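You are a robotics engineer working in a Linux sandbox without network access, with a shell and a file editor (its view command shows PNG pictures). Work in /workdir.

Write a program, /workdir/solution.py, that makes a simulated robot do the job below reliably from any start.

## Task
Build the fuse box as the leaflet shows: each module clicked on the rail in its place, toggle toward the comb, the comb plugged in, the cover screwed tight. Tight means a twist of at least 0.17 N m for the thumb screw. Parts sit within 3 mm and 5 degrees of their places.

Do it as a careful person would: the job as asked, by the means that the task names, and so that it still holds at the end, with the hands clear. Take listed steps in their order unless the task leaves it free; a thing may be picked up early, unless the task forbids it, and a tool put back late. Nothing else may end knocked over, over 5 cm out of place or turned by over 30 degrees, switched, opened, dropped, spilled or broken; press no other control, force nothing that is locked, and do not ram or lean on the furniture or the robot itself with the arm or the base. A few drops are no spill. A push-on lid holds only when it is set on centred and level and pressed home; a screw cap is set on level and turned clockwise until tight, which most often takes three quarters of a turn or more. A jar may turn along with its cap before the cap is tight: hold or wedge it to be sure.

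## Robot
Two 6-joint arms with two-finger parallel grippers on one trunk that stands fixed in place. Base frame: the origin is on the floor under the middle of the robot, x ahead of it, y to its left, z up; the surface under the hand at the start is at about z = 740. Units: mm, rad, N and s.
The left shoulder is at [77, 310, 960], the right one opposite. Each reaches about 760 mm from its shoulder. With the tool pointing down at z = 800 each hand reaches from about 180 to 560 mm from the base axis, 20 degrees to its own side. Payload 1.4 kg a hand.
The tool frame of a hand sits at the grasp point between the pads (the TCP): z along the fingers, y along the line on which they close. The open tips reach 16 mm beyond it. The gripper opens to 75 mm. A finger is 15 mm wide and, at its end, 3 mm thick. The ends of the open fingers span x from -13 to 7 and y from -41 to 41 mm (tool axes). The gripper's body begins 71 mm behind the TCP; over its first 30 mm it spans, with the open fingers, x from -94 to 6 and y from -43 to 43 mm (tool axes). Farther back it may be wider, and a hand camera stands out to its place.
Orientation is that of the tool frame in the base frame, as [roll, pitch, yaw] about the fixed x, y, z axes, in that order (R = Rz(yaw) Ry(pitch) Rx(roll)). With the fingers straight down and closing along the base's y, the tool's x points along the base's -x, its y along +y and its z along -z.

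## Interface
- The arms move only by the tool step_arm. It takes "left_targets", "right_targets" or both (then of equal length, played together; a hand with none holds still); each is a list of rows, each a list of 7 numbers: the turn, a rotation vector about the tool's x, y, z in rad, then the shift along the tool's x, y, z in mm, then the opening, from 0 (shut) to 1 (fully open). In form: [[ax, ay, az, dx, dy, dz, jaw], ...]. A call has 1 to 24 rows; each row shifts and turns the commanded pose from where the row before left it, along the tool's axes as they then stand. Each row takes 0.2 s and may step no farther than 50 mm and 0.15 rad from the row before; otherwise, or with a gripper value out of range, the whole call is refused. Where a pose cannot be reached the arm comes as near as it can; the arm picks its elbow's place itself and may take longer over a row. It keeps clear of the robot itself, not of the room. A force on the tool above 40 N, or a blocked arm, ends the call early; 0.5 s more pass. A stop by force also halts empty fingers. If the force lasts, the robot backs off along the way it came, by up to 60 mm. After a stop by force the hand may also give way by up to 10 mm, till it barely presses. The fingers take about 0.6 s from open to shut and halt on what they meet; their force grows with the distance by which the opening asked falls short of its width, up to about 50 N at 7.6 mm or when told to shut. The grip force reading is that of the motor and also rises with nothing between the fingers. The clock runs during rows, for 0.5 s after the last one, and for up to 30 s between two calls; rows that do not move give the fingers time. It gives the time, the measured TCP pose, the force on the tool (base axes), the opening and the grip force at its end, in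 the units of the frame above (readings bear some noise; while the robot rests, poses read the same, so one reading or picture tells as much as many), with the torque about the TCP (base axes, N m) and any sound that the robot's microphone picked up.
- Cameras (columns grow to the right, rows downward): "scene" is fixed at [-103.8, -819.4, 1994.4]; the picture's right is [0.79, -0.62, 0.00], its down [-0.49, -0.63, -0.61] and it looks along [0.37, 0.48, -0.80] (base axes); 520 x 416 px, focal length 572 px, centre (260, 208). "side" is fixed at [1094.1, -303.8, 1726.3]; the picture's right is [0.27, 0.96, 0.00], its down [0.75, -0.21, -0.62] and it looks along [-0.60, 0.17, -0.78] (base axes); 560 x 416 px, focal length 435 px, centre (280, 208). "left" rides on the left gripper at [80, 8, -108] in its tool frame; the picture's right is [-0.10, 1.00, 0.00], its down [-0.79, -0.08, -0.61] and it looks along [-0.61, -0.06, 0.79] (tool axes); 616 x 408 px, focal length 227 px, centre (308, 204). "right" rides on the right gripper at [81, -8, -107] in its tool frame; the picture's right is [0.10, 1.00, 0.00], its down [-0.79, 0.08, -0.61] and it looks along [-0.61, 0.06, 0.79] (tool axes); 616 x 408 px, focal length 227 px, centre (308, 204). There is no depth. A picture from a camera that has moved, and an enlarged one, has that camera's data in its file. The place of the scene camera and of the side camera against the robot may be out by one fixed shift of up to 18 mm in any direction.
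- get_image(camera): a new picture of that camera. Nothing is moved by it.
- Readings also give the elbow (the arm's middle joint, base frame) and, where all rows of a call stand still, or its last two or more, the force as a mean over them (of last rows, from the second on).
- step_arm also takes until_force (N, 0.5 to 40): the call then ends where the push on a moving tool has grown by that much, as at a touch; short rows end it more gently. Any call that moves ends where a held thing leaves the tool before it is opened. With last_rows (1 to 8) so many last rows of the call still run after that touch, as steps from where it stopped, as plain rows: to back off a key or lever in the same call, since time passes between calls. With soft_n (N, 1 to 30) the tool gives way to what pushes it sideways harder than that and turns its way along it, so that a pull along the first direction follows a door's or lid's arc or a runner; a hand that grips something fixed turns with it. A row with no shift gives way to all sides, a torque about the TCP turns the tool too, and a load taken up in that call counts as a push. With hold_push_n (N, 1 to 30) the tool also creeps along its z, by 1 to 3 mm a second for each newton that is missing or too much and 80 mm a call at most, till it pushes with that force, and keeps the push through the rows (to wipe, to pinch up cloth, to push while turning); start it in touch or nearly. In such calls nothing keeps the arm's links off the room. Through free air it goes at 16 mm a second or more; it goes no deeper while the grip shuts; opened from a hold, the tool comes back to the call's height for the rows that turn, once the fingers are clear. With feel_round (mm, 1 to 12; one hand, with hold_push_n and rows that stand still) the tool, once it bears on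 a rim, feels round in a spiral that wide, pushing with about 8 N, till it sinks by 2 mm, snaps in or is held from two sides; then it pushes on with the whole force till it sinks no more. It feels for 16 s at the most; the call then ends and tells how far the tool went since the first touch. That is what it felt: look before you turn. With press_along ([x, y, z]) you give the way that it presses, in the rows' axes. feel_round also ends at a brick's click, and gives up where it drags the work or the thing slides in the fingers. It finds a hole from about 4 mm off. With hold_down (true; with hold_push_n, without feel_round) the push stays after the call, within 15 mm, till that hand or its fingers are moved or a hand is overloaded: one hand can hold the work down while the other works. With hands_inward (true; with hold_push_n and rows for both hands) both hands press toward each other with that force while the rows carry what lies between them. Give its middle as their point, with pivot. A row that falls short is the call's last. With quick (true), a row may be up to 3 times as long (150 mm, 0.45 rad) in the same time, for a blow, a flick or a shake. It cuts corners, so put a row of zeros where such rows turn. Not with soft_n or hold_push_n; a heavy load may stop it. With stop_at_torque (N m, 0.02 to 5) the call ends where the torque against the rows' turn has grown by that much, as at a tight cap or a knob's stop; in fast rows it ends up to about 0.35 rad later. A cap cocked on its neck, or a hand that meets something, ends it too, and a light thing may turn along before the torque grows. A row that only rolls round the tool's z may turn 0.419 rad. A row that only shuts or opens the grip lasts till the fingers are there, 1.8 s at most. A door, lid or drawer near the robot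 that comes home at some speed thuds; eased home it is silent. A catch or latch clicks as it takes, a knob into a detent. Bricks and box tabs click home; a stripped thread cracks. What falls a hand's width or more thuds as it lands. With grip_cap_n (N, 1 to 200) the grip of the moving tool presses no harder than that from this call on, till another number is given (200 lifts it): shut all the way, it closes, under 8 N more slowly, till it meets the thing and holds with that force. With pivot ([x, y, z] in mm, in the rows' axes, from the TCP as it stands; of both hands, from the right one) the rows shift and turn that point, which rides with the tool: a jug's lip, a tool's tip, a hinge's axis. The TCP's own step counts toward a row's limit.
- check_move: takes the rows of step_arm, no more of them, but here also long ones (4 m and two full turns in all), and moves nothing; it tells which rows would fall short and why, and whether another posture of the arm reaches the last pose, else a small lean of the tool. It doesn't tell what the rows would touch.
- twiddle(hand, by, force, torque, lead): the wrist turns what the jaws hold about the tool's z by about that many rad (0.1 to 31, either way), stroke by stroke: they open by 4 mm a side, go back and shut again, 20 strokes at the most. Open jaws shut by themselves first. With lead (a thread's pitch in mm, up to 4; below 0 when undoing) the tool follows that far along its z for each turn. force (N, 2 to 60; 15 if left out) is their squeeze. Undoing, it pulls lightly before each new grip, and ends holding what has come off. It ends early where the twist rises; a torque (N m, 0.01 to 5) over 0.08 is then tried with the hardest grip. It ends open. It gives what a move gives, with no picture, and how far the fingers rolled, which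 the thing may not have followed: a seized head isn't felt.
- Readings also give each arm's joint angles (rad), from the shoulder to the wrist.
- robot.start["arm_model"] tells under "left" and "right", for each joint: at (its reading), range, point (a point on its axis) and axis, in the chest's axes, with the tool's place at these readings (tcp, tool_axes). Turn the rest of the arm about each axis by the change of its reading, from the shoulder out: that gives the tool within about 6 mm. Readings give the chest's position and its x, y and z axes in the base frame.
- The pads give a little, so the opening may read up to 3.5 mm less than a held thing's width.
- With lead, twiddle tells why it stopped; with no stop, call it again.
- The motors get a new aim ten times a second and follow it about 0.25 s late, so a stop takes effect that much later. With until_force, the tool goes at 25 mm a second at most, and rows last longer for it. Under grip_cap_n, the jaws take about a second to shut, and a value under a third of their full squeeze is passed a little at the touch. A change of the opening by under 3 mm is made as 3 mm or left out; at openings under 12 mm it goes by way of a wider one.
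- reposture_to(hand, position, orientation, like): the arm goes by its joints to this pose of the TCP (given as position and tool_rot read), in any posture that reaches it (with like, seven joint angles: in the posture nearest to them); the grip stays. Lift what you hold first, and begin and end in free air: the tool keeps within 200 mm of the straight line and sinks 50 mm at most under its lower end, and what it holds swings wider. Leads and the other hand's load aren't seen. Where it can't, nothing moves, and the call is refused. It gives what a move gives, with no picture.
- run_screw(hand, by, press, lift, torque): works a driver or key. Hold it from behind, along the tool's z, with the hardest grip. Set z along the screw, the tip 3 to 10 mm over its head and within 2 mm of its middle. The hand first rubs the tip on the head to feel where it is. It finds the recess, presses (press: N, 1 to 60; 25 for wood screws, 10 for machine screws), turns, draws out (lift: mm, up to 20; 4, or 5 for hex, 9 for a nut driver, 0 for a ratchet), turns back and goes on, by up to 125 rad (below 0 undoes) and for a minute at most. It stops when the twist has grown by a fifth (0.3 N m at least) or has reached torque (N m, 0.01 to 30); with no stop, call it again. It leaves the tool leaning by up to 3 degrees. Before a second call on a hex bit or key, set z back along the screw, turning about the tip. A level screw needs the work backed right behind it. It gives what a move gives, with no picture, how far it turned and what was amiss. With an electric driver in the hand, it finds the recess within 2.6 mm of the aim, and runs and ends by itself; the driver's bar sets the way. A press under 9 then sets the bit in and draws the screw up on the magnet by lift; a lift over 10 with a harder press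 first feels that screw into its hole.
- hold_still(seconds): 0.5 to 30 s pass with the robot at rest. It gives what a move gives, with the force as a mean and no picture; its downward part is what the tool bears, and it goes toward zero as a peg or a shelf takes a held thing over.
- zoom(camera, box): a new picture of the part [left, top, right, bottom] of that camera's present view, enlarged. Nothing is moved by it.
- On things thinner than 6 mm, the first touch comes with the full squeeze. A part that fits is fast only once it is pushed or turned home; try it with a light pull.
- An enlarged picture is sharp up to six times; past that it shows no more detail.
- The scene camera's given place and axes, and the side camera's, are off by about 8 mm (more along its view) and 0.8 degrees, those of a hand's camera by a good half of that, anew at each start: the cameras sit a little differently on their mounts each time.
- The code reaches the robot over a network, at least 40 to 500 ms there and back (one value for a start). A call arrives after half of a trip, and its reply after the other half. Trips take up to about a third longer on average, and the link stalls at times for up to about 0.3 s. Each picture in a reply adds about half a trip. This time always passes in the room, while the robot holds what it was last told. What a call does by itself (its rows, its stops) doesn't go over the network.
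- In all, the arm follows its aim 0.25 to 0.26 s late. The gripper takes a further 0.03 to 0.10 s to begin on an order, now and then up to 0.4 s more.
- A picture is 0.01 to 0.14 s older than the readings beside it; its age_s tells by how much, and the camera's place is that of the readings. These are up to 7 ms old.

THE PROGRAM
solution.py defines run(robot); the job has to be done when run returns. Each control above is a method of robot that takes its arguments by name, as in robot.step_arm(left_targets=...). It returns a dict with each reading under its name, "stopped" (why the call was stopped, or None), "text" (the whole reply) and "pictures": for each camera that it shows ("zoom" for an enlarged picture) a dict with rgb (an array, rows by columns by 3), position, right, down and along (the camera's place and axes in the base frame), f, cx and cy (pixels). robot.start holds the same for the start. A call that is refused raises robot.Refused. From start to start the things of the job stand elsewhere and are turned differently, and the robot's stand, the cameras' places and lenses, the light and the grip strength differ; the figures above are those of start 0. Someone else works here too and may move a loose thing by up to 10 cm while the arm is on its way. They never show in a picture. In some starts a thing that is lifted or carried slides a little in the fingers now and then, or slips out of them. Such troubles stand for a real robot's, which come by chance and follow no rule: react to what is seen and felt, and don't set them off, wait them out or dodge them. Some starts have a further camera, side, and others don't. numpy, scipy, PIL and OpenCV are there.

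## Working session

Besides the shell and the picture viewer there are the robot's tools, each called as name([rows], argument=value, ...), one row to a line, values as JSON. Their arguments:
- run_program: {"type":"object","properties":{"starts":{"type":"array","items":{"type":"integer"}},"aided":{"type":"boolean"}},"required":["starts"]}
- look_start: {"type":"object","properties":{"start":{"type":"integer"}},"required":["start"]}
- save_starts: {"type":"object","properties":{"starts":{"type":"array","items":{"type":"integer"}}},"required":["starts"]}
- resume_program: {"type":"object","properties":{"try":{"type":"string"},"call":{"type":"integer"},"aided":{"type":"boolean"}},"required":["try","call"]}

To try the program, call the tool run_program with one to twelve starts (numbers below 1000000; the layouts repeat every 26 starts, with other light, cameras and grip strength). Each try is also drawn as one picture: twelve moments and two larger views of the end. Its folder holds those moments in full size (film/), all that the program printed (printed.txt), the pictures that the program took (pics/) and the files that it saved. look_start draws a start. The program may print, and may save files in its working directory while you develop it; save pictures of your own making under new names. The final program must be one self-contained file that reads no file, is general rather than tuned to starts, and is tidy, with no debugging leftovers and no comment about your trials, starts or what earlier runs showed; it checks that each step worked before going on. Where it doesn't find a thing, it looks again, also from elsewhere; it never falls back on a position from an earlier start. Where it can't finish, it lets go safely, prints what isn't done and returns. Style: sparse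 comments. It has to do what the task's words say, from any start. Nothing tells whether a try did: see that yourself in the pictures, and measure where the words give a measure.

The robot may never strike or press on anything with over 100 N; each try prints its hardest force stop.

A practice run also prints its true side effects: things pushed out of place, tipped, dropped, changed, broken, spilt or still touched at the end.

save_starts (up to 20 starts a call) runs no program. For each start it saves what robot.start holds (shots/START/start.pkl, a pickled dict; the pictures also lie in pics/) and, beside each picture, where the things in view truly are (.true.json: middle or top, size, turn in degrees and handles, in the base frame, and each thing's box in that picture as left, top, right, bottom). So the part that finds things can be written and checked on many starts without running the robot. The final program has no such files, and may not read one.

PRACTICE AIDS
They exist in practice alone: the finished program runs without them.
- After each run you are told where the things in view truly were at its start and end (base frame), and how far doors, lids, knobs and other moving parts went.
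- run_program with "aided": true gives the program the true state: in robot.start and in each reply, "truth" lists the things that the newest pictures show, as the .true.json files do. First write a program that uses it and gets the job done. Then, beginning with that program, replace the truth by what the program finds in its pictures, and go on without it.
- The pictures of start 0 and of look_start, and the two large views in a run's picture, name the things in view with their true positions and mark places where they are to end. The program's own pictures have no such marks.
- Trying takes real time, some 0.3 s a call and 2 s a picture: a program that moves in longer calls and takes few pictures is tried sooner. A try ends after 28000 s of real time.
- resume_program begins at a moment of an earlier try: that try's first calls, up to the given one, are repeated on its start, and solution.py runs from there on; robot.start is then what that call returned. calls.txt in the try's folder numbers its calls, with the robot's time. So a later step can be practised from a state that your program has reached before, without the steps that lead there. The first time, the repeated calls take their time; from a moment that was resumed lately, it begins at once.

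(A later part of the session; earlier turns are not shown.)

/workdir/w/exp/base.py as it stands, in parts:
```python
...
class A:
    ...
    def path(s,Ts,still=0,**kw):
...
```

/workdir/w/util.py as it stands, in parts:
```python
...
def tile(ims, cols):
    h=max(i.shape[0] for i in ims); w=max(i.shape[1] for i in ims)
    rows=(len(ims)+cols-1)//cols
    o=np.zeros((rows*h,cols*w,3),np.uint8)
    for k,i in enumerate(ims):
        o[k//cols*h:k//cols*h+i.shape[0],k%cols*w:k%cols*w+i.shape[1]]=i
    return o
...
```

run_program(starts=[39,40,41,42,43,44,45,46,47,48,49,50])

```text
start 39: the program ran to its end; ended at 2594 s after 1326 calls; force stops 0; side effects: none; picture: runs/049_start39/film.png
truly, at the start (base frame, mm): fuse box middle [595.0, -119.0, 785.0], turned -95.0 degrees; neutral bar middle [464.0, 429.0, 754.0], turned -134.0 degrees; earth bar middle [532.0, 151.0, 754.0], turned 26.0 degrees; busbar comb middle [358.0, -260.0, 749.0], turned -46.0 degrees; fuse box cover middle [618.0, -564.0, 785.0], turned 93.0 degrees; earth leakage module middle [689.0, 367.0, 766.0], turned 0.0 degrees; rail breaker middle [425.0, 208.0, 792.0], turned -90.0 degrees; rail breaker middle [425.0, 352.0, 792.0], turned -90.0 degrees; rail breaker middle [542.0, 256.0, 792.0], turned -90.0 degrees; rail breaker middle [542.0, 208.0, 792.0], turned -90.0 degrees; rail breaker middle [425.0, 304.0, 792.0], turned -90.0 degrees; rail breaker middle [425.0, 256.0, 792.0], turned -90.0 degrees; thumb screw middle [746.0, -350.0, 755.0], turned -153.0 degrees; thumb screw middle [425.0, -507.0, 767.0], turned -111.0 degrees; breaker board middle [520.0, 280.0, 749.0], turned -90.0 degrees; cover board middle [533.0, -471.0, 754.0], turned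 -82.0 degrees
truly, at the end (base frame, mm): fuse box middle [337.0, 0.0, 785.0], turned -89.0 degrees; neutral bar middle [395.0, 47.0, 776.0], turned 91.0 degrees; earth bar middle [396.0, -45.0, 776.0], turned -89.0 degrees; busbar comb middle [289.0, -10.0, 817.0], turned -89.0 degrees; fuse box cover middle [337.0, 0.0, 813.0], turned -89.0 degrees; earth leakage module middle [324.0, 55.0, 803.0], turned -89.0 degrees; rail breaker middle [325.0, 27.0, 803.0], turned -89.0 degrees; rail breaker middle [325.0, -9.0, 803.0], turned -89.0 degrees; rail breaker middle [325.0, 9.0, 803.0], turned -89.0 degrees; rail breaker middle [326.0, -45.0, 803.0], turned -89.0 degrees; rail breaker middle [325.0, -27.0, 803.0], turned -89.0 degrees; rail breaker middle [326.0, -63.0, 803.0], turned -89.0 degrees; thumb screw middle [336.0, 110.0, 833.0], turned 31.0 degrees; thumb screw middle [338.0, -110.0, 833.0], turned 145.0 degrees; cover board middle [533.0, -471.0, 754.0], turned -82.0 degrees
The fuse box is built.

start 40: the program ran to its end; ended at 2601 s after 1715 calls; force stops 0; side effects: none; picture: runs/049_start40/film.png
truly, at the start (base frame, mm): fuse box middle [610.0, -67.0, 785.0], turned -90.0 degrees; neutral bar middle [648.0, 263.0, 762.0], turned -148.0 degrees; earth bar middle [578.0, 196.0, 754.0], turned 165.0 degrees; busbar comb middle [443.0, -106.0, 749.0], turned -87.0 degrees; fuse box cover middle [486.0, -517.0, 786.0], turned 8.0 degrees; earth leakage module middle [294.0, 221.0, 758.0], turned -12.0 degrees; rail breaker middle [392.0, 275.0, 792.0], turned -100.0 degrees; rail breaker middle [418.0, 416.0, 792.0], turned -100.0 degrees; rail breaker middle [516.0, 301.0, 792.0], turned -100.0 degrees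; rail breaker middle [507.0, 254.0, 792.0], turned -100.0 degrees; rail breaker middle [409.0, 369.0, 792.0], turned -100.0 degrees; rail breaker middle [401.0, 322.0, 792.0], turned -100.0 degrees; thumb screw middle [356.0, -226.0, 755.0], turned 13.0 degrees; thumb screw middle [363.0, -158.0, 755.0], turned -141.0 degrees; breaker board middle [499.0, 328.0, 749.0], turned -100.0 degrees; cover board middle [540.0, -421.0, 754.0], turned -99.0 degrees
truly, at the end (base frame, mm): fuse box middle [347.0, -2.0, 785.0], turned -93.0 degrees; neutral bar middle [407.0, 41.0, 776.0], turned -93.0 degrees; earth bar middle [402.0, -51.0, 776.0], turned 87.0 degrees; busbar comb middle [298.0, -9.0, 817.0], turned -93.0 degrees; fuse box cover middle [347.0, -3.0, 813.0], turned -93.0 degrees; earth leakage module middle [338.0, 52.0, 803.0], turned -93.0 degrees; rail breaker middle [337.0, 25.0, 803.0], turned -93.0 degrees; rail breaker middle [336.0, 7.0, 803.0], turned -93.0 degrees; rail breaker middle [335.0, -11.0, 803.0], turned -93.0 degrees; rail breaker middle [334.0, -29.0, 803.0], turned -93.0 degrees; rail breaker middle [333.0, -47.0, 803.0], turned -93.0 degrees; rail breaker middle [332.0, -64.0, 803.0], turned -93.0 degrees; thumb screw middle [223.0, -125.0, 755.0], turned -108.0 degrees; thumb screw middle [197.0, -475.0, 755.0], turned -51.0 degrees; breaker board middle [499.0, 328.0, 749.0], turned -100.0 degrees; cover board middle [540.0, -421.0, 754.0], turned -99.0 degrees
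Trying again: the blue breaker slipped in the fingers.
Trying again: the thumb screw was not found.
Trying again: the fingers missed the thumb screw.
Trying again: the fingers missed the thumb screw.
Trying again: the fingers missed the thumb screw.
Trying again: the fingers missed the thumb screw.
Trying again: the fingers missed the thumb screw.
Trying again: the fingers missed the thumb screw.
Trying again: the fingers missed the thumb screw.
Not done: thumb screw, thumb screw.

start 41: the program ran to its end; ended at 812 s after 453 calls; force stops 0; side effects: none; picture: runs/049_start41/film.png
truly, at the start (base frame, mm): fuse box middle [606.0, -128.0, 785.0], turned -94.0 degrees; neutral bar middle [690.0, 145.0, 754.0], turned -30.0 degrees; earth bar middle [562.0, 438.0, 754.0], turned 153.0 degrees; busbar comb middle [388.0, -174.0, 749.0], turned -22.0 degrees; fuse box cover middle [531.0, -521.0, 788.0], turned -7.0 degrees; earth leakage module middle [555.0, 153.0, 765.0], turned -67.0 degrees; rail breaker middle [432.0, 214.0, 792.0], turned -89.0 degrees; rail breaker middle [428.0, 358.0, 792.0], turned -89.0 degrees; rail breaker middle [548.0, 265.0, 792.0], turned -89.0 degrees; rail breaker middle [549.0, 217.0, 792.0], turned -89.0 degrees; rail breaker middle [429.0, 310.0, 792.0], turned -89.0 degrees; rail breaker middle [431.0, 262.0, 792.0], turned -89.0 degrees; thumb screw middle [516.0, -332.0, 767.0], turned -95.0 degrees; thumb screw middle [432.0, -304.0, 755.0], turned -122.0 degrees; breaker board middle [525.0, 289.0, 749.0], turned -89.0 degrees; cover board middle [505.0, -456.0, 754.0], turned -88.0 degrees
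truly, at the end (base frame, mm): fuse box middle [341.0, -44.0, 785.0], turned -88.0 degrees; neutral bar middle [397.0, 4.0, 776.0], turned 92.0 degrees; earth bar middle [562.0, 438.0, 754.0], turned 153.0 degrees; busbar comb middle [278.0, -383.0, 749.0], turned 62.0 degrees; fuse box cover middle [531.0, -521.0, 788.0], turned -7.0 degrees; earth leakage module middle [287.0, 216.0, 758.0], turned 82.0 degrees; rail breaker middle [432.0, 214.0, 792.0], turned -89.0 degrees; rail breaker middle [428.0, 358.0, 792.0], turned -89.0 degrees; rail breaker middle [548.0, 265.0, 792.0], turned -89.0 degrees; rail breaker middle [549.0, 217.0, 792.0], turned -89.0 degrees; rail breaker middle [429.0, 310.0, 792.0], turned -89.0 degrees; rail breaker middle [431.0, 262.0, 792.0], turned -89.0 degrees; thumb screw middle [516.0, -332.0, 767.0], turned -95.0 degrees; thumb screw middle [432.0, -304.0, 755.0], turned -122.0 degrees; cover board middle [505.0, -456.0, 754.0], turned -88.0 degrees
Trying again: the blue bar does not sit in its place.
Trying again: the fingers missed the blue bar.
Trying again: the fingers missed the blue bar.
Trying again: the fingers missed the blue bar.
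Trying again: the fingers missed the blue bar.
Trying again: the fingers missed the blue bar.
Trying again: the fingers missed the blue bar.
Trying again: the fingers missed the blue bar.
Not done: blue bar, green bar, earth leakage module, orange breaker, blue breaker, blue breaker, yellow breaker, yellow breaker, red breaker, comb, cover, thumb screw, thumb screw.

start 42: the program ran to its end; ended at 2575 s after 1411 calls; force stops 0; side effects: none; picture: runs/049_start42/film.png
truly, at the start (base frame, mm): fuse box middle [610.0, 24.0, 785.0], turned -87.0 degrees; neutral bar middle [433.0, 571.0, 746.0], turned 141.0 degrees; earth bar middle [679.0, 524.0, 764.0], turned 10.0 degrees; busbar comb middle [605.0, -214.0, 766.0], turned -4.0 degrees; fuse box cover middle [529.0, -381.0, 788.0], turned -90.0 degrees; earth leakage module middle [413.0, 233.0, 758.0], turned 27.0 degrees; rail breaker middle [434.0, 358.0, 792.0], turned -88.0 degrees; rail breaker middle [430.0, 502.0, 792.0], turned -88.0 degrees; rail breaker middle [550.0, 409.0, 792.0], turned -88.0 degrees; rail breaker middle [551.0, 361.0, 792.0], turned -88.0 degrees; rail breaker middle [431.0, 454.0, 792.0], turned -88.0 degrees; rail breaker middle [433.0, 406.0, 792.0], turned -88.0 degrees; thumb screw middle [349.0, -154.0, 755.0], turned -25.0 degrees; thumb screw middle [516.0, -197.0, 767.0], turned 80.0 degrees; breaker board middle [527.0, 433.0, 749.0], turned -88.0 degrees; cover board middle [530.0, -305.0, 754.0], turned -94.0 degrees
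truly, at the end (base frame, mm): fuse box middle [351.0, 30.0, 785.0], turned -90.0 degrees; neutral bar middle [409.0, 76.0, 776.0], turned 90.0 degrees; earth bar middle [409.0, -17.0, 776.0], turned -90.0 degrees; busbar comb middle [303.0, 22.0, 817.0], turned -90.0 degrees; fuse box cover middle [351.0, 30.0, 813.0], turned -90.0 degrees; earth leakage module middle [339.0, 84.0, 803.0], turned -90.0 degrees; rail breaker middle [339.0, 57.0, 803.0], turned -90.0 degrees; rail breaker middle [339.0, 39.0, 803.0], turned -90.0 degrees; rail breaker middle [339.0, 21.0, 803.0], turned -90.0 degrees; rail breaker middle [339.0, 3.0, 803.0], turned -90.0 degrees; rail breaker middle [339.0, -15.0, 803.0], turned -90.0 degrees; rail breaker middle [339.0, -33.0, 803.0], turned -90.0 degrees; thumb screw middle [352.0, 140.0, 833.0], turned -59.0 degrees; thumb screw middle [351.0, -80.0, 833.0], turned 14.0 degrees; breaker board middle [527.0, 433.0, 749.0], turned -88.0 degrees; cover board middle [530.0, -305.0, 754.0], turned -94.0 degrees
The fuse box is built.

start 43: the program ran to its end; ended at 2706 s after 1458 calls; force stops 0; side effects: none; picture: runs/049_start43/film.png
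truly, at the start (base frame, mm): fuse box middle [667.0, -94.0, 785.0], turned -90.0 degrees; neutral bar middle [678.0, 235.0, 766.0], turned -48.0 degrees; earth bar middle [706.0, 338.0, 763.0], turned -177.0 degrees; busbar comb middle [386.0, -184.0, 749.0], turned -101.0 degrees; fuse box cover middle [523.0, -568.0, 786.0], turned 26.0 degrees; earth leakage module middle [518.0, 56.0, 758.0], turned -34.0 degrees; rail breaker middle [480.0, 200.0, 792.0], turned -75.0 degrees; rail breaker middle [444.0, 339.0, 792.0], turned -75.0 degrees; rail breaker middle [581.0, 276.0, 792.0], turned -75.0 degrees; rail breaker middle [594.0, 229.0, 792.0], turned -75.0 degrees; rail breaker middle [456.0, 293.0, 792.0], turned -75.0 degrees; rail breaker middle [468.0, 246.0, 792.0], turned -75.0 degrees; thumb screw middle [461.0, -275.0, 755.0], turned 92.0 degrees; thumb screw middle [539.0, -249.0, 755.0], turned -56.0 degrees; breaker board middle [554.0, 294.0, 749.0], turned -75.0 degrees; cover board middle [590.0, -465.0, 754.0], turned -87.0 degrees
truly, at the end (base frame, mm): fuse box middle [348.0, -18.0, 785.0], turned -95.0 degrees; neutral bar middle [410.0, 23.0, 776.0], turned -95.0 degrees; earth bar middle [402.0, -70.0, 776.0], turned -95.0 degrees; busbar comb middle [300.0, -24.0, 817.0], turned -95.0 degrees; fuse box cover middle [349.0, -18.0, 813.0], turned -95.0 degrees; earth leakage module middle [341.0, 36.0, 803.0], turned -95.0 degrees; rail breaker middle [339.0, 10.0, 803.0], turned -95.0 degrees; rail breaker middle [337.0, -8.0, 803.0], turned -95.0 degrees; rail breaker middle [336.0, -26.0, 803.0], turned -95.0 degrees; rail breaker middle [332.0, -62.0, 803.0], turned -95.0 degrees; rail breaker middle [334.0, -44.0, 803.0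], turned -95.0 degrees; rail breaker middle [331.0, -80.0, 803.0], turned -95.0 degrees; thumb screw middle [358.0, 91.0, 833.0], turned -41.0 degrees; thumb screw middle [339.0, -128.0, 833.0], turned -158.0 degrees; breaker board middle [554.0, 294.0, 749.0], turned -75.0 degrees
The fuse box is built.

start 44: the program ran to its end; ended at 2172 s after 1445 calls; force stops 0; side effects: none; picture: runs/049_start44/film.png
truly, at the start (base frame, mm): fuse box middle [595.0, -44.0, 785.0], turned -80.0 degrees; neutral bar middle [726.0, 313.0, 754.0], turned -38.0 degrees; earth bar middle [668.0, 484.0, 754.0], turned 115.0 degrees; busbar comb middle [297.0, -250.0, 749.0], turned -34.0 degrees; fuse box cover middle [506.0, -466.0, 788.0], turned -127.0 degrees; earth leakage module middle [523.0, 499.0, 764.0], turned 91.0 degrees; rail breaker middle [432.0, 281.0, 792.0], turned -89.0 degrees; rail breaker middle [429.0, 425.0, 792.0], turned -89.0 degrees; rail breaker middle [548.0, 332.0, 792.0], turned -89.0 degrees; rail breaker middle [549.0, 284.0, 792.0], turned -89.0 degrees; rail breaker middle [430.0, 377.0, 792.0], turned -89.0 degrees; rail breaker middle [431.0, 329.0, 792.0], turned -89.0 degrees; thumb screw middle [645.0, -266.0, 767.0], turned 127.0 degrees; thumb screw middle [415.0, -171.0, 755.0], turned -125.0 degrees; breaker board middle [525.0, 355.0, 749.0], turned -89.0 degrees; cover board middle [533.0, -392.0, 754.0], turned -95.0 degrees
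truly, at the end (base frame, mm): fuse box middle [359.0, 5.0, 785.0], turned -91.0 degrees; neutral bar middle [418.0, 50.0, 776.0], turned -91.0 degrees; earth bar middle [416.0, -42.0, 776.0], turned -91.0 degrees; busbar comb middle [310.0, -3.0, 817.0], turned -91.0 degrees; fuse box cover middle [359.0, 4.0, 813.0], turned -91.0 degrees; earth leakage module middle [348.0, 59.0, 803.0], turned -91.0 degrees; rail breaker middle [348.0, 32.0, 803.0], turned -91.0 degrees; rail breaker middle [347.0, -4.0, 803.0], turned -91.0 degrees; rail breaker middle [347.0, 14.0, 803.0], turned -91.0 degrees; rail breaker middle [347.0, -40.0, 803.0], turned -91.0 degrees; rail breaker middle [347.0, -22.0, 803.0], turned -91.0 degrees; rail breaker middle [346.0, -58.0, 803.0], turned -91.0 degrees; thumb screw middle [361.0, 115.0, 833.0], turned 119.0 degrees; thumb screw middle [358.0, -105.0, 833.0], turned -142.0 degrees; breaker board middle [525.0, 355.0, 749.0], turned -89.0 degrees; cover board middle [533.0, -392.0, 754.0], turned -95.0 degrees
Trying again: the blue breaker slipped in the fingers.
The fuse box is built.

start 45: the program ran to its end; ended at 3553 s after 2341 calls; force stops 0; side effects: none; picture: runs/049_start45/film.png
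truly, at the start (base frame, mm): fuse box middle [600.0, -49.0, 785.0], turned -91.0 degrees; neutral bar middle [388.0, 176.0, 754.0], turned -175.0 degrees; earth bar middle [665.0, 182.0, 754.0], turned 56.0 degrees; busbar comb middle [275.0, -187.0, 749.0], turned -104.0 degrees; fuse box cover middle [470.0, -490.0, 788.0], turned 29.0 degrees; earth leakage module middle [482.0, 171.0, 758.0], turned 15.0 degrees; rail breaker middle [427.0, 268.0, 792.0], turned -86.0 degrees; rail breaker middle [417.0, 412.0, 792.0], turned -86.0 degrees; rail breaker middle [540.0, 324.0, 792.0], turned -86.0 degrees; rail breaker middle [543.0, 276.0, 792.0], turned -86.0 degrees; rail breaker middle [420.0, 364.0, 792.0], turned -86.0 degrees; rail breaker middle [423.0, 316.0, 792.0], turned -86.0 degrees; thumb screw middle [694.0, -250.0, 755.0], turned -67.0 degrees; thumb screw middle [671.0, -343.0, 755.0], turned -101.0 degrees; breaker board middle [517.0, 346.0, 749.0], turned -86.0 degrees; cover board middle [505.0, -415.0, 754.0], turned -94.0 degrees
truly, at the end (base frame, mm): fuse box middle [333.0, -54.0, 785.0], turned -92.0 degrees; neutral bar middle [393.0, -10.0, 776.0], turned 88.0 degrees; earth bar middle [390.0, -102.0, 776.0], turned -92.0 degrees; busbar comb middle [284.0, -62.0, 817.0], turned -92.0 degrees; fuse box cover middle [334.0, -54.0, 813.0], turned -92.0 degrees; earth leakage module middle [323.0, 0.0, 803.0], turned -92.0 degrees; rail breaker middle [322.0, -27.0, 803.0], turned -92.0 degrees; rail breaker middle [321.0, -63.0, 803.0], turned -92.0 degrees; rail breaker middle [322.0, -45.0, 803.0], turned -92.0 degrees; rail breaker middle [320.0, -81.0, 803.0], turned -92.0 degrees; rail breaker middle [320.0, -99.0,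 803.0], turned -92.0 degrees; rail breaker middle [319.0, -117.0, 803.0], turned -92.0 degrees; thumb screw middle [337.0, 56.0, 833.0], turned -82.0 degrees; thumb screw middle [330.0, -164.0, 833.0], turned -63.0 degrees; cover board middle [505.0, -415.0, 754.0], turned -94.0 degrees; breaker board middle [517.0, 346.0, 749.0], turned -86.0 degrees
Trying again: the earth leakage module slipped in the fingers.
Trying again: could not get a good grip on the yellow breaker.
Trying again: the yellow breaker slipped in the fingers.
Trying again: could not get a good grip on the yellow breaker.
Trying again: could not get a good grip on the yellow breaker.
Trying again: could not get a good grip on the yellow breaker.
The fuse box is built.

start 46: the program ran to its end; ended at 2072 s after 1351 calls; force stops 0; side effects: none; picture: runs/049_start46/film.png
truly, at the start (base frame, mm): fuse box middle [609.0, -74.0, 785.0], turned -92.0 degrees; neutral bar middle [434.0, 480.0, 754.0], turned 127.0 degrees; earth bar middle [613.0, 465.0, 760.0], turned 86.0 degrees; busbar comb middle [347.0, -258.0, 747.0], turned -141.0 degrees; fuse box cover middle [441.0, -495.0, 785.0], turned -171.0 degrees; earth leakage module middle [691.0, 397.0, 765.0], turned 0.0 degrees; rail breaker middle [425.0, 258.0, 792.0], turned -90.0 degrees; rail breaker middle [425.0, 402.0, 792.0], turned -90.0 degrees; rail breaker middle [542.0, 306.0, 792.0], turned -90.0 degrees; rail breaker middle [542.0, 258.0, 792.0], turned -90.0 degrees; rail breaker middle [425.0, 354.0, 792.0], turned -90.0 degrees; rail breaker middle [425.0, 306.0, 792.0], turned -90.0 degrees; thumb screw middle [410.0, -150.0, 755.0], turned -158.0 degrees; thumb screw middle [311.0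, -195.0, 755.0], turned 1.0 degrees; breaker board middle [520.0, 330.0, 749.0], turned -90.0 degrees; cover board middle [546.0, -410.0, 754.0], turned -84.0 degrees
truly, at the end (base frame, mm): fuse box middle [339.0, 2.0, 785.0], turned -90.0 degrees; neutral bar middle [397.0, 48.0, 776.0], turned -90.0 degrees; earth bar middle [397.0, -44.0, 776.0], turned -90.0 degrees; busbar comb middle [290.0, -5.0, 817.0], turned -91.0 degrees; fuse box cover middle [338.0, 2.0, 813.0], turned -90.0 degrees; earth leakage module middle [327.0, 57.0, 803.0], turned -90.0 degrees; rail breaker middle [327.0, 29.0, 803.0], turned -91.0 degrees; rail breaker middle [327.0, 11.0, 803.0], turned -90.0 degrees; rail breaker middle [326.0, -7.0, 803.0], turned -90.0 degrees; rail breaker middle [326.0, -25.0, 803.0], turned -91.0 degrees; rail breaker middle [326.0, -43.0, 803.0], turned -91.0 degrees; rail breaker middle [326.0, -61.0, 803.0], turned -91.0 degrees; thumb screw middle [338.0, -108.0, 833.0], turned -154.0 degrees; thumb screw middle [339.0, 112.0, 833.0], turned 18.0 degrees; cover board middle [546.0, -410.0, 754.0], turned -84.0 degrees; breaker board middle [520.0, 330.0, 749.0], turned -90.0 degrees
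The fuse box is built.

start 47: the program ran to its end; ended at 2032 s after 1275 calls; force stops 0; side effects: none; picture: runs/049_start47/film.png
truly, at the start (base frame, mm): fuse box middle [620.0, -70.0, 785.0], turned -90.0 degrees; neutral bar middle [584.0, 146.0, 754.0], turned 32.0 degrees; earth bar middle [534.0, 469.0, 746.0], turned 154.0 degrees; busbar comb middle [424.0, -134.0, 749.0], turned -25.0 degrees; fuse box cover middle [469.0, -487.0, 788.0], turned 154.0 degrees; earth leakage module middle [393.0, 504.0, 758.0], turned -110.0 degrees; rail breaker middle [403.0, 277.0, 792.0], turned -97.0 degrees; rail breaker middle [421.0, 420.0, 792.0], turned -97.0 degrees; rail breaker middle [525.0, 311.0, 792.0], turned -97.0 degrees; rail breaker middle [519.0, 263.0, 792.0], turned -97.0 degrees; rail breaker middle [415.0, 373.0, 792.0], turned -97.0 degrees; rail breaker middle [409.0, 325.0, 792.0], turned -97.0 degrees; thumb screw middle [461.0, -251.0, 755.0], turned 160.0 degrees; thumb screw middle [367.0, -198.0, 755.0], turned -5.0 degrees; breaker board middle [506.0, 337.0, 749.0], turned -97.0 degrees; cover board middle [503.0, -405.0, 754.0], turned -90.0 degrees
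truly, at the end (base frame, mm): fuse box middle [347.0, 12.0, 785.0], turned -91.0 degrees; neutral bar middle [406.0, 57.0, 776.0], turned -91.0 degrees; earth bar middle [404.0, -35.0, 776.0], turned -91.0 degrees; busbar comb middle [185.0, -241.0, 749.0], turned 85.0 degrees; fuse box cover middle [469.0, -487.0, 788.0], turned 154.0 degrees; earth leakage module middle [335.0, 66.0, 803.0], turned -91.0 degrees; rail breaker middle [335.0, 39.0, 803.0], turned -91.0 degrees; rail breaker middle [335.0, 3.0, 803.0], turned -91.0 degrees; rail breaker middle [335.0, 21.0, 803.0], turned -91.0 degrees; rail breaker middle [334.0, -15.0, 803.0], turned -91.0 degrees; rail breaker middle [334.0, -33.0, 803.0], turned -91.0 degrees; rail breaker middle [334.0, -51.0, 803.0], turned -91.0 degrees; thumb screw middle [461.0, -251.0, 755.0], turned 160.0 degrees; thumb screw middle [367.0, -198.0, 755.0], turned -5.0 degrees; cover board middle [503.0, -405.0, 754.0], turned -90.0 degrees; breaker board middle [506.0, 337.0, 749.0], turned -97.0 degrees
Trying again: found no way to handle the comb.
Trying again: found no way to handle the comb.
Trying again: found no way to handle the comb.
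Trying again: found no way to handle the comb.
Trying again: found no way to handle the comb.
Trying again: found no way to handle the comb.
Trying again: found no way to handle the comb.
Trying again: found no way to handle the comb.
Not done: comb, cover, thumb screw, thumb screw.

start 48: the program ran to its end; ended at 2550 s after 1660 calls; force stops 0; side effects: none; picture: runs/049_start48/film.png
truly, at the start (base frame, mm): fuse box middle [656.0, -122.0, 785.0], turned -93.0 degrees; neutral bar middle [470.0, 35.0, 754.0], turned -24.0 degrees; earth bar middle [542.0, 115.0, 754.0], turned -111.0 degrees; busbar comb middle [360.0, -316.0, 749.0], turned -96.0 degrees; fuse box cover middle [643.0, -483.0, 788.0], turned 5.0 degrees; earth leakage module middle [706.0, 108.0, 758.0], turned -138.0 degrees; rail breaker middle [467.0, 232.0, 792.0], turned -98.0 degrees; rail breaker middle [488.0, 374.0, 792.0], turned -98.0 degrees; rail breaker middle [589.0, 263.0, 792.0], turned -98.0 degrees; rail breaker middle [583.0, 215.0, 792.0], turned -98.0 degrees; rail breaker middle [481.0, 327.0, 792.0], turned -98.0 degrees; rail breaker middle [474.0, 279.0, 792.0], turned -98.0 degrees; thumb screw middle [480.0, -82.0, 755.0], turned 57.0 degrees; thumb screw middle [386.0, -200.0, 755.0], turned -95.0 degrees; breaker board middle [571.0, 290.0, 749.0], turned -98.0 degrees
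truly, at the end (base frame, mm): fuse box middle [332.0, -6.0, 785.0], turned -94.0 degrees; neutral bar middle [393.0, 36.0, 776.0], turned 86.0 degrees; earth bar middle [386.0, -56.0, 776.0], turned 86.0 degrees; busbar comb middle [283.0, -11.0, 817.0], turned -94.0 degrees; fuse box cover middle [332.0, -7.0, 813.0], turned -94.0 degrees; earth leakage module middle [324.0, 49.0, 803.0], turned -94.0 degrees; rail breaker middle [322.0, 22.0, 803.0], turned -94.0 degrees; rail breaker middle [321.0, 4.0, 803.0], turned -94.0 degrees; rail breaker middle [319.0, -14.0, 803.0], turned -94.0 degrees; rail breaker middle [317.0, -50.0, 803.0], turned -94.0 degrees; rail breaker middle [318.0, -32.0, 803.0], turned -94.0 degrees; rail breaker middle [316.0, -68.0, 803.0], turned -94.0 degrees; thumb screw middle [340.0, 104.0, 833.0], turned -106.0 degrees; thumb screw middle [324.0, -116.0, 833.0], turned -178.0 degrees
Trying again: the earth leakage module slipped in the fingers.
The fuse box is built.

start 49: the program ran to its end; ended at 2920 s after 2075 calls; force stops 0; side effects: none; picture: runs/049_start49/film.png
truly, at the start (base frame, mm): fuse box middle [598.0, 48.0, 785.0], turned -96.0 degrees; neutral bar middle [655.0, 573.0, 746.0], turned -158.0 degrees; earth bar middle [481.0, 294.0, 754.0], turned -36.0 degrees; busbar comb middle [425.0, -104.0, 756.0], turned -82.0 degrees; fuse box cover middle [492.0, -415.0, 785.0], turned 155.0 degrees; earth leakage module middle [470.0, 601.0, 758.0], turned 167.0 degrees; rail breaker middle [425.0, 358.0, 792.0], turned -90.0 degrees; rail breaker middle [425.0, 502.0, 792.0], turned -90.0 degrees; rail breaker middle [542.0, 406.0, 792.0], turned -90.0 degrees; rail breaker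 middle [542.0, 358.0, 792.0], turned -90.0 degrees; rail breaker middle [425.0, 454.0, 792.0], turned -90.0 degrees; rail breaker middle [425.0, 406.0, 792.0], turned -90.0 degrees; thumb screw middle [312.0, -162.0, 755.0], turned 141.0 degrees; thumb screw middle [509.0, -161.0, 767.0], turned 98.0 degrees; breaker board middle [520.0, 430.0, 749.0], turned -90.0 degrees; cover board middle [535.0, -302.0, 754.0], turned -94.0 degrees
truly, at the end (base frame, mm): fuse box middle [357.0, 33.0, 785.0], turned -88.0 degrees; neutral bar middle [414.0, 81.0, 776.0], turned 92.0 degrees; earth bar middle [417.0, -11.0, 776.0], turned -88.0 degrees; busbar comb middle [309.0, 23.0, 817.0], turned -88.0 degrees; fuse box cover middle [357.0, 32.0, 813.0], turned -88.0 degrees; earth leakage module middle [343.0, 86.0, 803.0], turned -88.0 degrees; rail breaker middle [344.0, 59.0, 803.0], turned -88.0 degrees; rail breaker middle [345.0, 41.0, 803.0], turned -88.0 degrees; rail breaker middle [345.0, 23.0, 803.0], turned -88.0 degrees; rail breaker middle [346.0, -13.0, 803.0], turned -88.0 degrees; rail breaker middle [346.0, 5.0, 803.0], turned -88.0 degrees; rail breaker middle [347.0, -31.0, 803.0], turned -88.0 degrees; thumb screw middle [353.0, 143.0, 833.0], turned 132.0 degrees; thumb screw middle [361.0, -77.0, 833.0], turned -7.0 degrees; breaker board middle [520.0, 430.0, 749.0], turned -90.0 degrees; cover board middle [534.0, -302.0, 754.0], turned -94.0 degrees
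Trying again: the comb would not go into its place.
Trying again: the comb would not go into its place.
Trying again: the comb would not go into its place.
Trying again: the comb could not be lined up with its place.
The fuse box is built.

start 50: the program ran to its end; ended at 2080 s after 1192 calls; force stops 0; side effects: none; picture: runs/049_start50/film.png
truly, at the start (base frame, mm): fuse box middle [615.0, 17.0, 785.0], turned -90.0 degrees; neutral bar middle [514.0, 559.0, 761.0], turned -58.0 degrees; earth bar middle [583.0, 244.0, 754.0], turned 159.0 degrees; busbar comb middle [423.0, 118.0, 749.0], turned -140.0 degrees; fuse box cover middle [551.0, -358.0, 788.0], turned -86.0 degrees; earth leakage module middle [353.0, 223.0, 758.0], turned -97.0 degrees; rail breaker middle [403.0, 369.0, 792.0], turned -93.0 degrees; rail breaker middle [412.0, 513.0, 792.0], turned -93.0 degrees; rail breaker middle [523.0, 410.0, 792.0], turned -93.0 degrees; rail breaker middle [520.0, 362.0, 792.0], turned -93.0 degrees; rail breaker middle [409.0, 465.0, 792.0], turned -93.0 degrees; rail breaker middle [406.0, 417.0, 792.0], turned -93.0 degrees; thumb screw middle [395.0, -236.0, 767.0], turned 89.0 degrees; thumb screw middle [341.0, -276.0, 755.0], turned 114.0 degrees; breaker board middle [503.0, 435.0, 749.0], turned -93.0 degrees; cover board middle [540.0, -303.0, 754.0], turned -87.0 degrees
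truly, at the end (base frame, mm): fuse box middle [343.0, 26.0, 785.0], turned -88.0 degrees; neutral bar middle [399.0, 74.0, 776.0], turned -88.0 degrees; earth bar middle [403.0, -17.0, 776.0], turned 92.0 degrees; busbar comb middle [295.0, 15.0, 817.0], turned -88.0 degrees; fuse box cover middle [343.0, 27.0, 813.0], turned -88.0 degrees; earth leakage module middle [328.0, 80.0, 803.0], turned -88.0 degrees; rail breaker middle [330.0, 53.0, 803.0], turned -88.0 degrees; rail breaker middle [330.0, 35.0, 803.0], turned -88.0 degrees; rail breaker middle [331.0, 17.0, 803.0], turned -88.0 degrees; rail breaker middle [332.0, -19.0, 803.0], turned -88.0 degrees; rail breaker middle [332.0, -1.0, 803.0], turned -88.0 degrees; rail breaker middle [333.0, -37.0, 803.0], turned -88.0 degrees; thumb screw middle [338.0, 136.0, 833.0], turned 8.0 degrees; thumb screw middle [347.0, -84.0, 833.0], turned 140.0 degrees; breaker board middle [503.0, 435.0, 749.0], turned -93.0 degrees; cover board middle [540.0, -303.0, 754.0], turned -87.0 degrees
The fuse box is built.
```

```bash
cd /workdir/runs/049_start41; ls; head -c 1500 calls.txt; echo; tail -5 calls.txt | cut -c1-300; ls pics | head -8; ls pics | wc -l; cat pics/$(ls pics | grep json | tail -1)
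```

```text
calls.txt
film
film.png
pics
printed.txt
solution.py
1 0.8 s reposture_to
2 1.7 s step_arm
3 1.8 s zoom
4 2.9 s step_arm
5 3.0 s zoom
6 4.1 s reposture_to
7 4.9 s step_arm
8 5.0 s zoom
9 6.3 s step_arm
10 6.5 s zoom
11 11.7 s step_arm
12 16.2 s step_arm
13 16.3 s zoom
14 16.5 s zoom
15 16.7 s zoom
16 16.9 s zoom
17 17.1 s zoom
18 17.3 s zoom
19 20.3 s step_arm
20 20.4 s zoom
21 20.6 s zoom
22 20.8 s zoom
23 21.0 s zoom
24 21.2 s zoom
25 21.4 s zoom
26 25.6 s step_arm
27 25.7 s zoom
28 25.9 s zoom
29 26.1 s zoom
30 26.3 s zoom
31 26.5 s zoom
32 26.8 s zoom
33 32.3 s step_arm
34 33.7 s step_arm
35 33.9 s zoom
36 34.1 s zoom
37 34.3 s zoom
38 34.5 s zoom
39 34.7 s zoom
40 34.9 s zoom
41 40.0 s step_arm
42 45.3 s step_arm
43 45.4 s zoom
44 45.6 s zoom
45 45.8 s zoom
46 46.0 s zoom
47 46.3 s zoom
48 46.5 s zoom
49 49.4 s step_arm
50 49.5 s zoom
51 49.7 s zoom
52 49.9 s zoom
53 50.2 s zoom
54 50.4 s zoom
55 50.6 s zoom
56 54.7 s step_arm
57 54.9 s zoom
58 55.1 s zoom
59 55.3 s zoom
60 55.5 s zoom
61 55.7 s zoom
62 55.9 s zoom
63 61.6 s step_arm
64 63.1 s step_arm
65 63.2 s zoom
66 63.4 s zoom
67 63.6 s zoom
68 63.8 s zoom
69 64.0 s zoom
70 64.2 s zoom
71 72.0 s step_arm
72 72.1 s zoom
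73 75.8 s step_arm
74 76.0 s zoom
75 79.5 s step_arm
76 79.7 s zoom
77 85.2 s step_arm
78 86.2 s step_arm
79 91.7 s step_arm
80 94.8 s step_arm
81 94.9 s zoom
82 98.6 s step_arm
83 98.8 s zoom
84 102.3 s step_arm
85 102.4 s zoom
86 138.1 s step_arm
87 141.2 s step_arm
88 146.7 s step_arm
89 147.5 s step_arm
90 148.4 s reposture_to
91 148.5 s zoom
92 150
449 801.6 s step_arm
450 802.5 s reposture_to
451 803.5 s step_arm
452 809.1 s step_arm
453 811.5 s step_arm
000_left.json
000_left.png
000_right.json
000_right.png
000_scene.json
000_scene.png
000_side.json
000_side.png
264
{"position": [378.5, -101.3, 936.7], "right": [-0.8925, -0.1778, -0.4146], "down": [-0.4387, 0.5565, 0.7057], "along": [0.1053, 0.8116, -0.5746], "f": 705.0, "cx": 284.4, "cy": 357.3, "age_s": 0.039}
```

View /workdir/runs/049_start41/film.png

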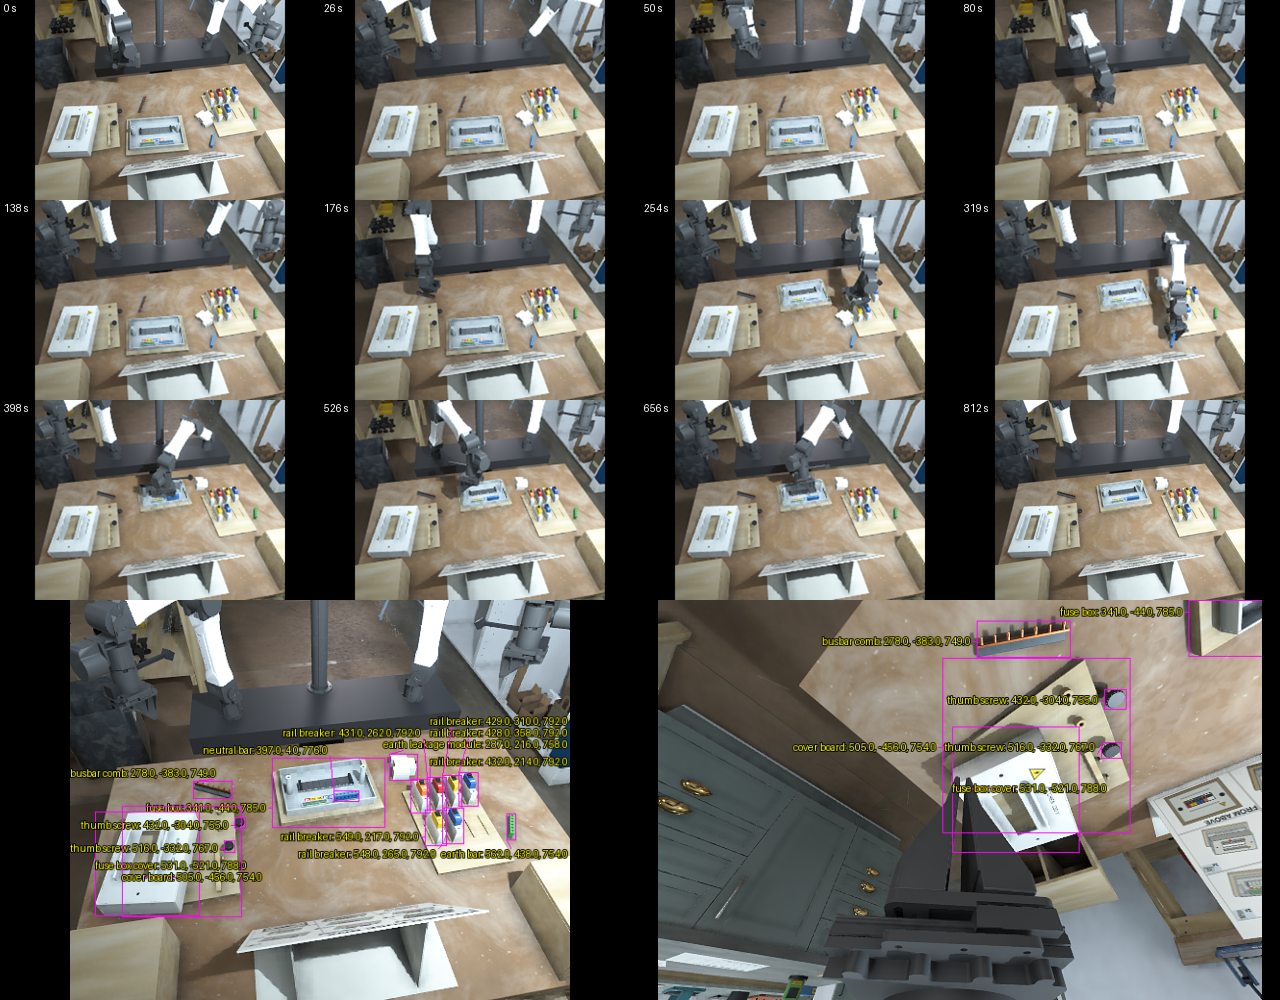

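```bash
cd /workdir/w; cat > showp.py <<'E'
import sys,glob,cv2,numpy as np,os
from util import tile
run=sys.argv[1];d=f'/workdir/runs/{run}'
calls=[l.split() for l in open(d+'/calls.txt')]
P=sorted(glob.glob(d+'/pics/*.png'),key=lambda f:int(os.path.basename(f).split('_')[0]))
P=[p for p in P if not os.path.basename(p).startswith('000')]
shots=[int(c[0]) for c in calls if c[3] in('zoom','get_image')]
if len(sys.argv)==2: print(len(P),len(shots),P[:3],P[-3:]);print(shots[60:]);sys.exit()
ims=[]
for a in sys.argv[2:]:
    lo,hi=(map(int,a.split('-')) if '-' in a else (int(a),int(a)))
    for n,p in zip(shots,P):
        if lo<=n<=hi:
            im=cv2.imread(p);ims.append((n,im))
w=616 if len(ims)<=4 else 500 if len(ims)<=9 else 380
out=[]
for n,im in ims:
    im=cv2.resize(im,(w,w*408//616),interpolation=cv2.INTER_AREA);cv2.putText(im,str(n),(5,18),0,.6,(0,255,255),2);out.append(im)
cv2.imwrite('/workdir/w/o.png',tile(out,2 if len(out)<=4 else 3 if len(out)<=9 else 4))
E
python3 showp.py 049_start41
```

```text
128 128 ['/workdir/runs/049_start41/pics/003_zoom.png', '/workdir/runs/049_start41/pics/005_zoom.png', '/workdir/runs/049_start41/pics/008_zoom.png'] ['/workdir/runs/049_start41/pics/476_right.png', '/workdir/runs/049_start41/pics/479_zoom.png', '/workdir/runs/049_start41/pics/481_zoom.png']
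[100, 104, 117, 120, 133, 138, 141, 143, 153, 157, 168, 172, 174, 185, 189, 200, 204, 206, 214, 219, 220, 221, 228, 229, 245, 246, 255, 257, 258, 259, 260, 261, 262, 264, 265, 266, 267, 268, 269, 272, 273, 274, 275, 276, 277, 283, 285, 291, 294, 296, 311, 314, 316, 330, 336, 338, 354, 360, 362, 383, 386, 388, 408, 414, 416, 432, 435, 437]
```

```bash
cd /workdir/w; python3 showp.py 049_start41 228 229 245 246 255 283 285 294 296
```

```text
(no output)
```

View /workdir/w/o.png

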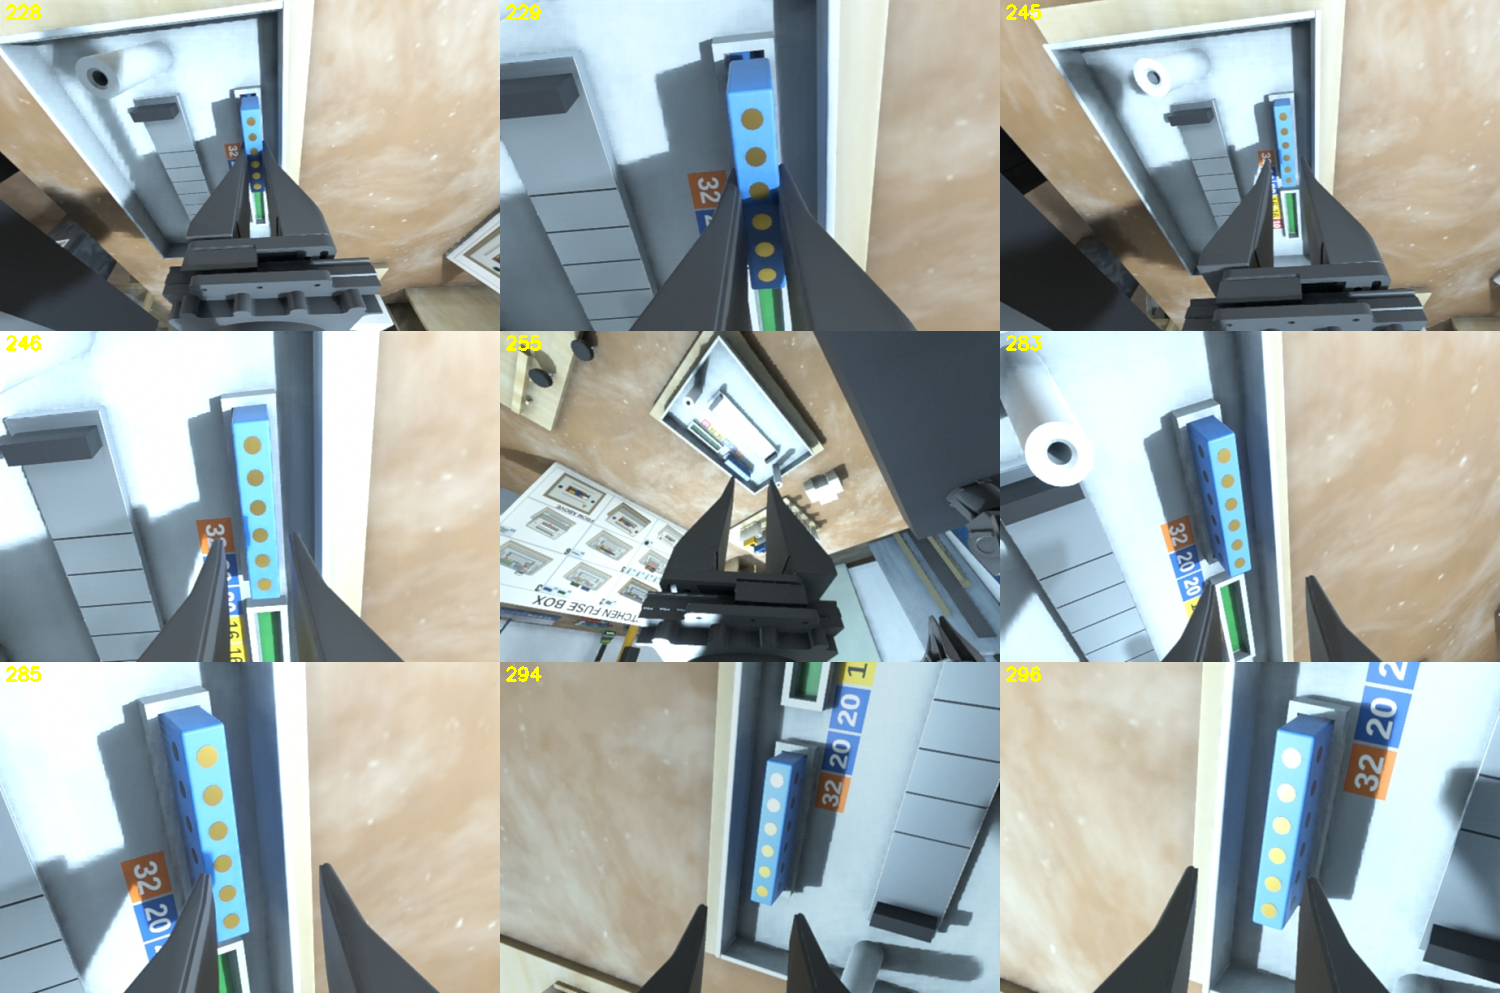

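```bash
cd /workdir/w; sed -n 1,50p src/b_shape.py; python3 showp.py 049_start40 | tail -1 | tr ',' '\n' | tail -120 | tr '\n' ','
```

```text
from a_geom import *

# ---------------------------------------------------------------- solid models

# Paint: chroma (red-green, yellow-blue), the share of it left in glare, and the range of brightness.
PAINTS = {
    "white": (-0.08, -0.09, -0.2, 45, 999),
    "black": (-0.07, -0.12, -0.2, 0, 160),
    "steel": (0.0, 0.0, 0.0, 0, 999),
    "wood": (0.10, 0.27, 0.5, 25, 999),
    "blue": (-0.23, -0.52, 0.3, 30, 999),
    "green": (-0.56, 0.27, 0.3, 30, 999),
    "red": (0.72, 0.36, 0.5, 40, 999),
    "orange": (0.40, 0.53, 0.65, 40, 999),
    "yellow": (0.13, 0.68, 0.5, 40, 999),
    "copper": (0.46, 0.46, 0.6, 25, 999),
    "any": (0.0, 0.0, 0.0, 0, 999),
}
PAINT = {name: k for k, name in enumerate(PAINTS)}
PAINT_TABLE = np.array(list(PAINTS.values()), np.float32)
ANY = PAINT["any"]


def chroma(rgb):
    r, g, b = rgb[..., 0], rgb[..., 1], rgb[..., 2]
    top = np.maximum(np.maximum(r, g), b)
    return (r - g) / (top + 20), ((r + g) / 2 - b) / (top + 20), top


def likeness(rgb, paint):
    """How well colours agree with paints, from 0 to 1."""
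    u, v, top = chroma(rgb)
    pu, pv, least, low, high = np.moveaxis(PAINT_TABLE[paint], -1, 0)
    share = np.clip((u * pu + v * pv) / (pu * pu + pv * pv + 1e-6), least, 1.25)
    off = ((u - share * pu) ** 2 + (v - share * pv) ** 2) / 0.11 ** 2
    off = off + (np.maximum(np.maximum(low - top, top - high), 0) / 30) ** 2
    glare = np.where((top > 245) & (high > 245), 0.5, 0.0)
    return np.where(paint == ANY, 1.0, np.maximum(1 / (1 + off * off), glare))


class Solid:
    """A convex piece. Flat marks are seen but not bumped into; plain pieces show no edges."""

    def __init__(self, corners, paint, flat=False, plain=False):
        self.corners = np.array(corners, float)
        self.paint, self.flat, self.plain = PAINT[paint], flat, plain
        hull = ConvexHull(self.corners)
        faces = hull.equations
        self.planes = faces[np.sort(np.unique(np.round(faces, 4) + 0.0, axis=0, return_index=True)[1])]
        self.edges = []
 1425, 1426, 1428, 1429, 1430, 1431, 1432, 1433, 1435, 1436, 1437, 1438, 1439, 1440, 1443, 1444, 1445, 1446, 1447, 1448, 1451, 1453, 1468, 1473, 1477, 1479, 1493, 1498, 1500, 1501, 1502, 1503, 1504, 1505, 1507, 1508, 1509, 1510, 1511, 1512, 1515, 1516, 1517, 1518, 1519, 1520, 1524, 1526, 1540, 1545, 1549, 1552, 1554, 1568, 1573, 1575, 1576, 1577, 1578, 1579, 1580, 1582, 1583, 1584, 1585, 1586, 1587, 1590, 1591, 1592, 1593, 1594, 1595, 1599, 1601, 1617, 1622, 1624, 1625, 1626, 1627, 1628, 1629, 1631, 1632, 1633, 1634, 1635, 1636, 1639, 1640, 1641, 1642, 1643, 1644, 1648, 1651, 1653, 1670, 1675, 1677, 1678, 1679, 1680, 1681, 1682, 1684, 1685, 1686, 1687, 1688, 1689, 1692, 1693, 1694, 1695, 1696, 1697, 1701, 1703],
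```

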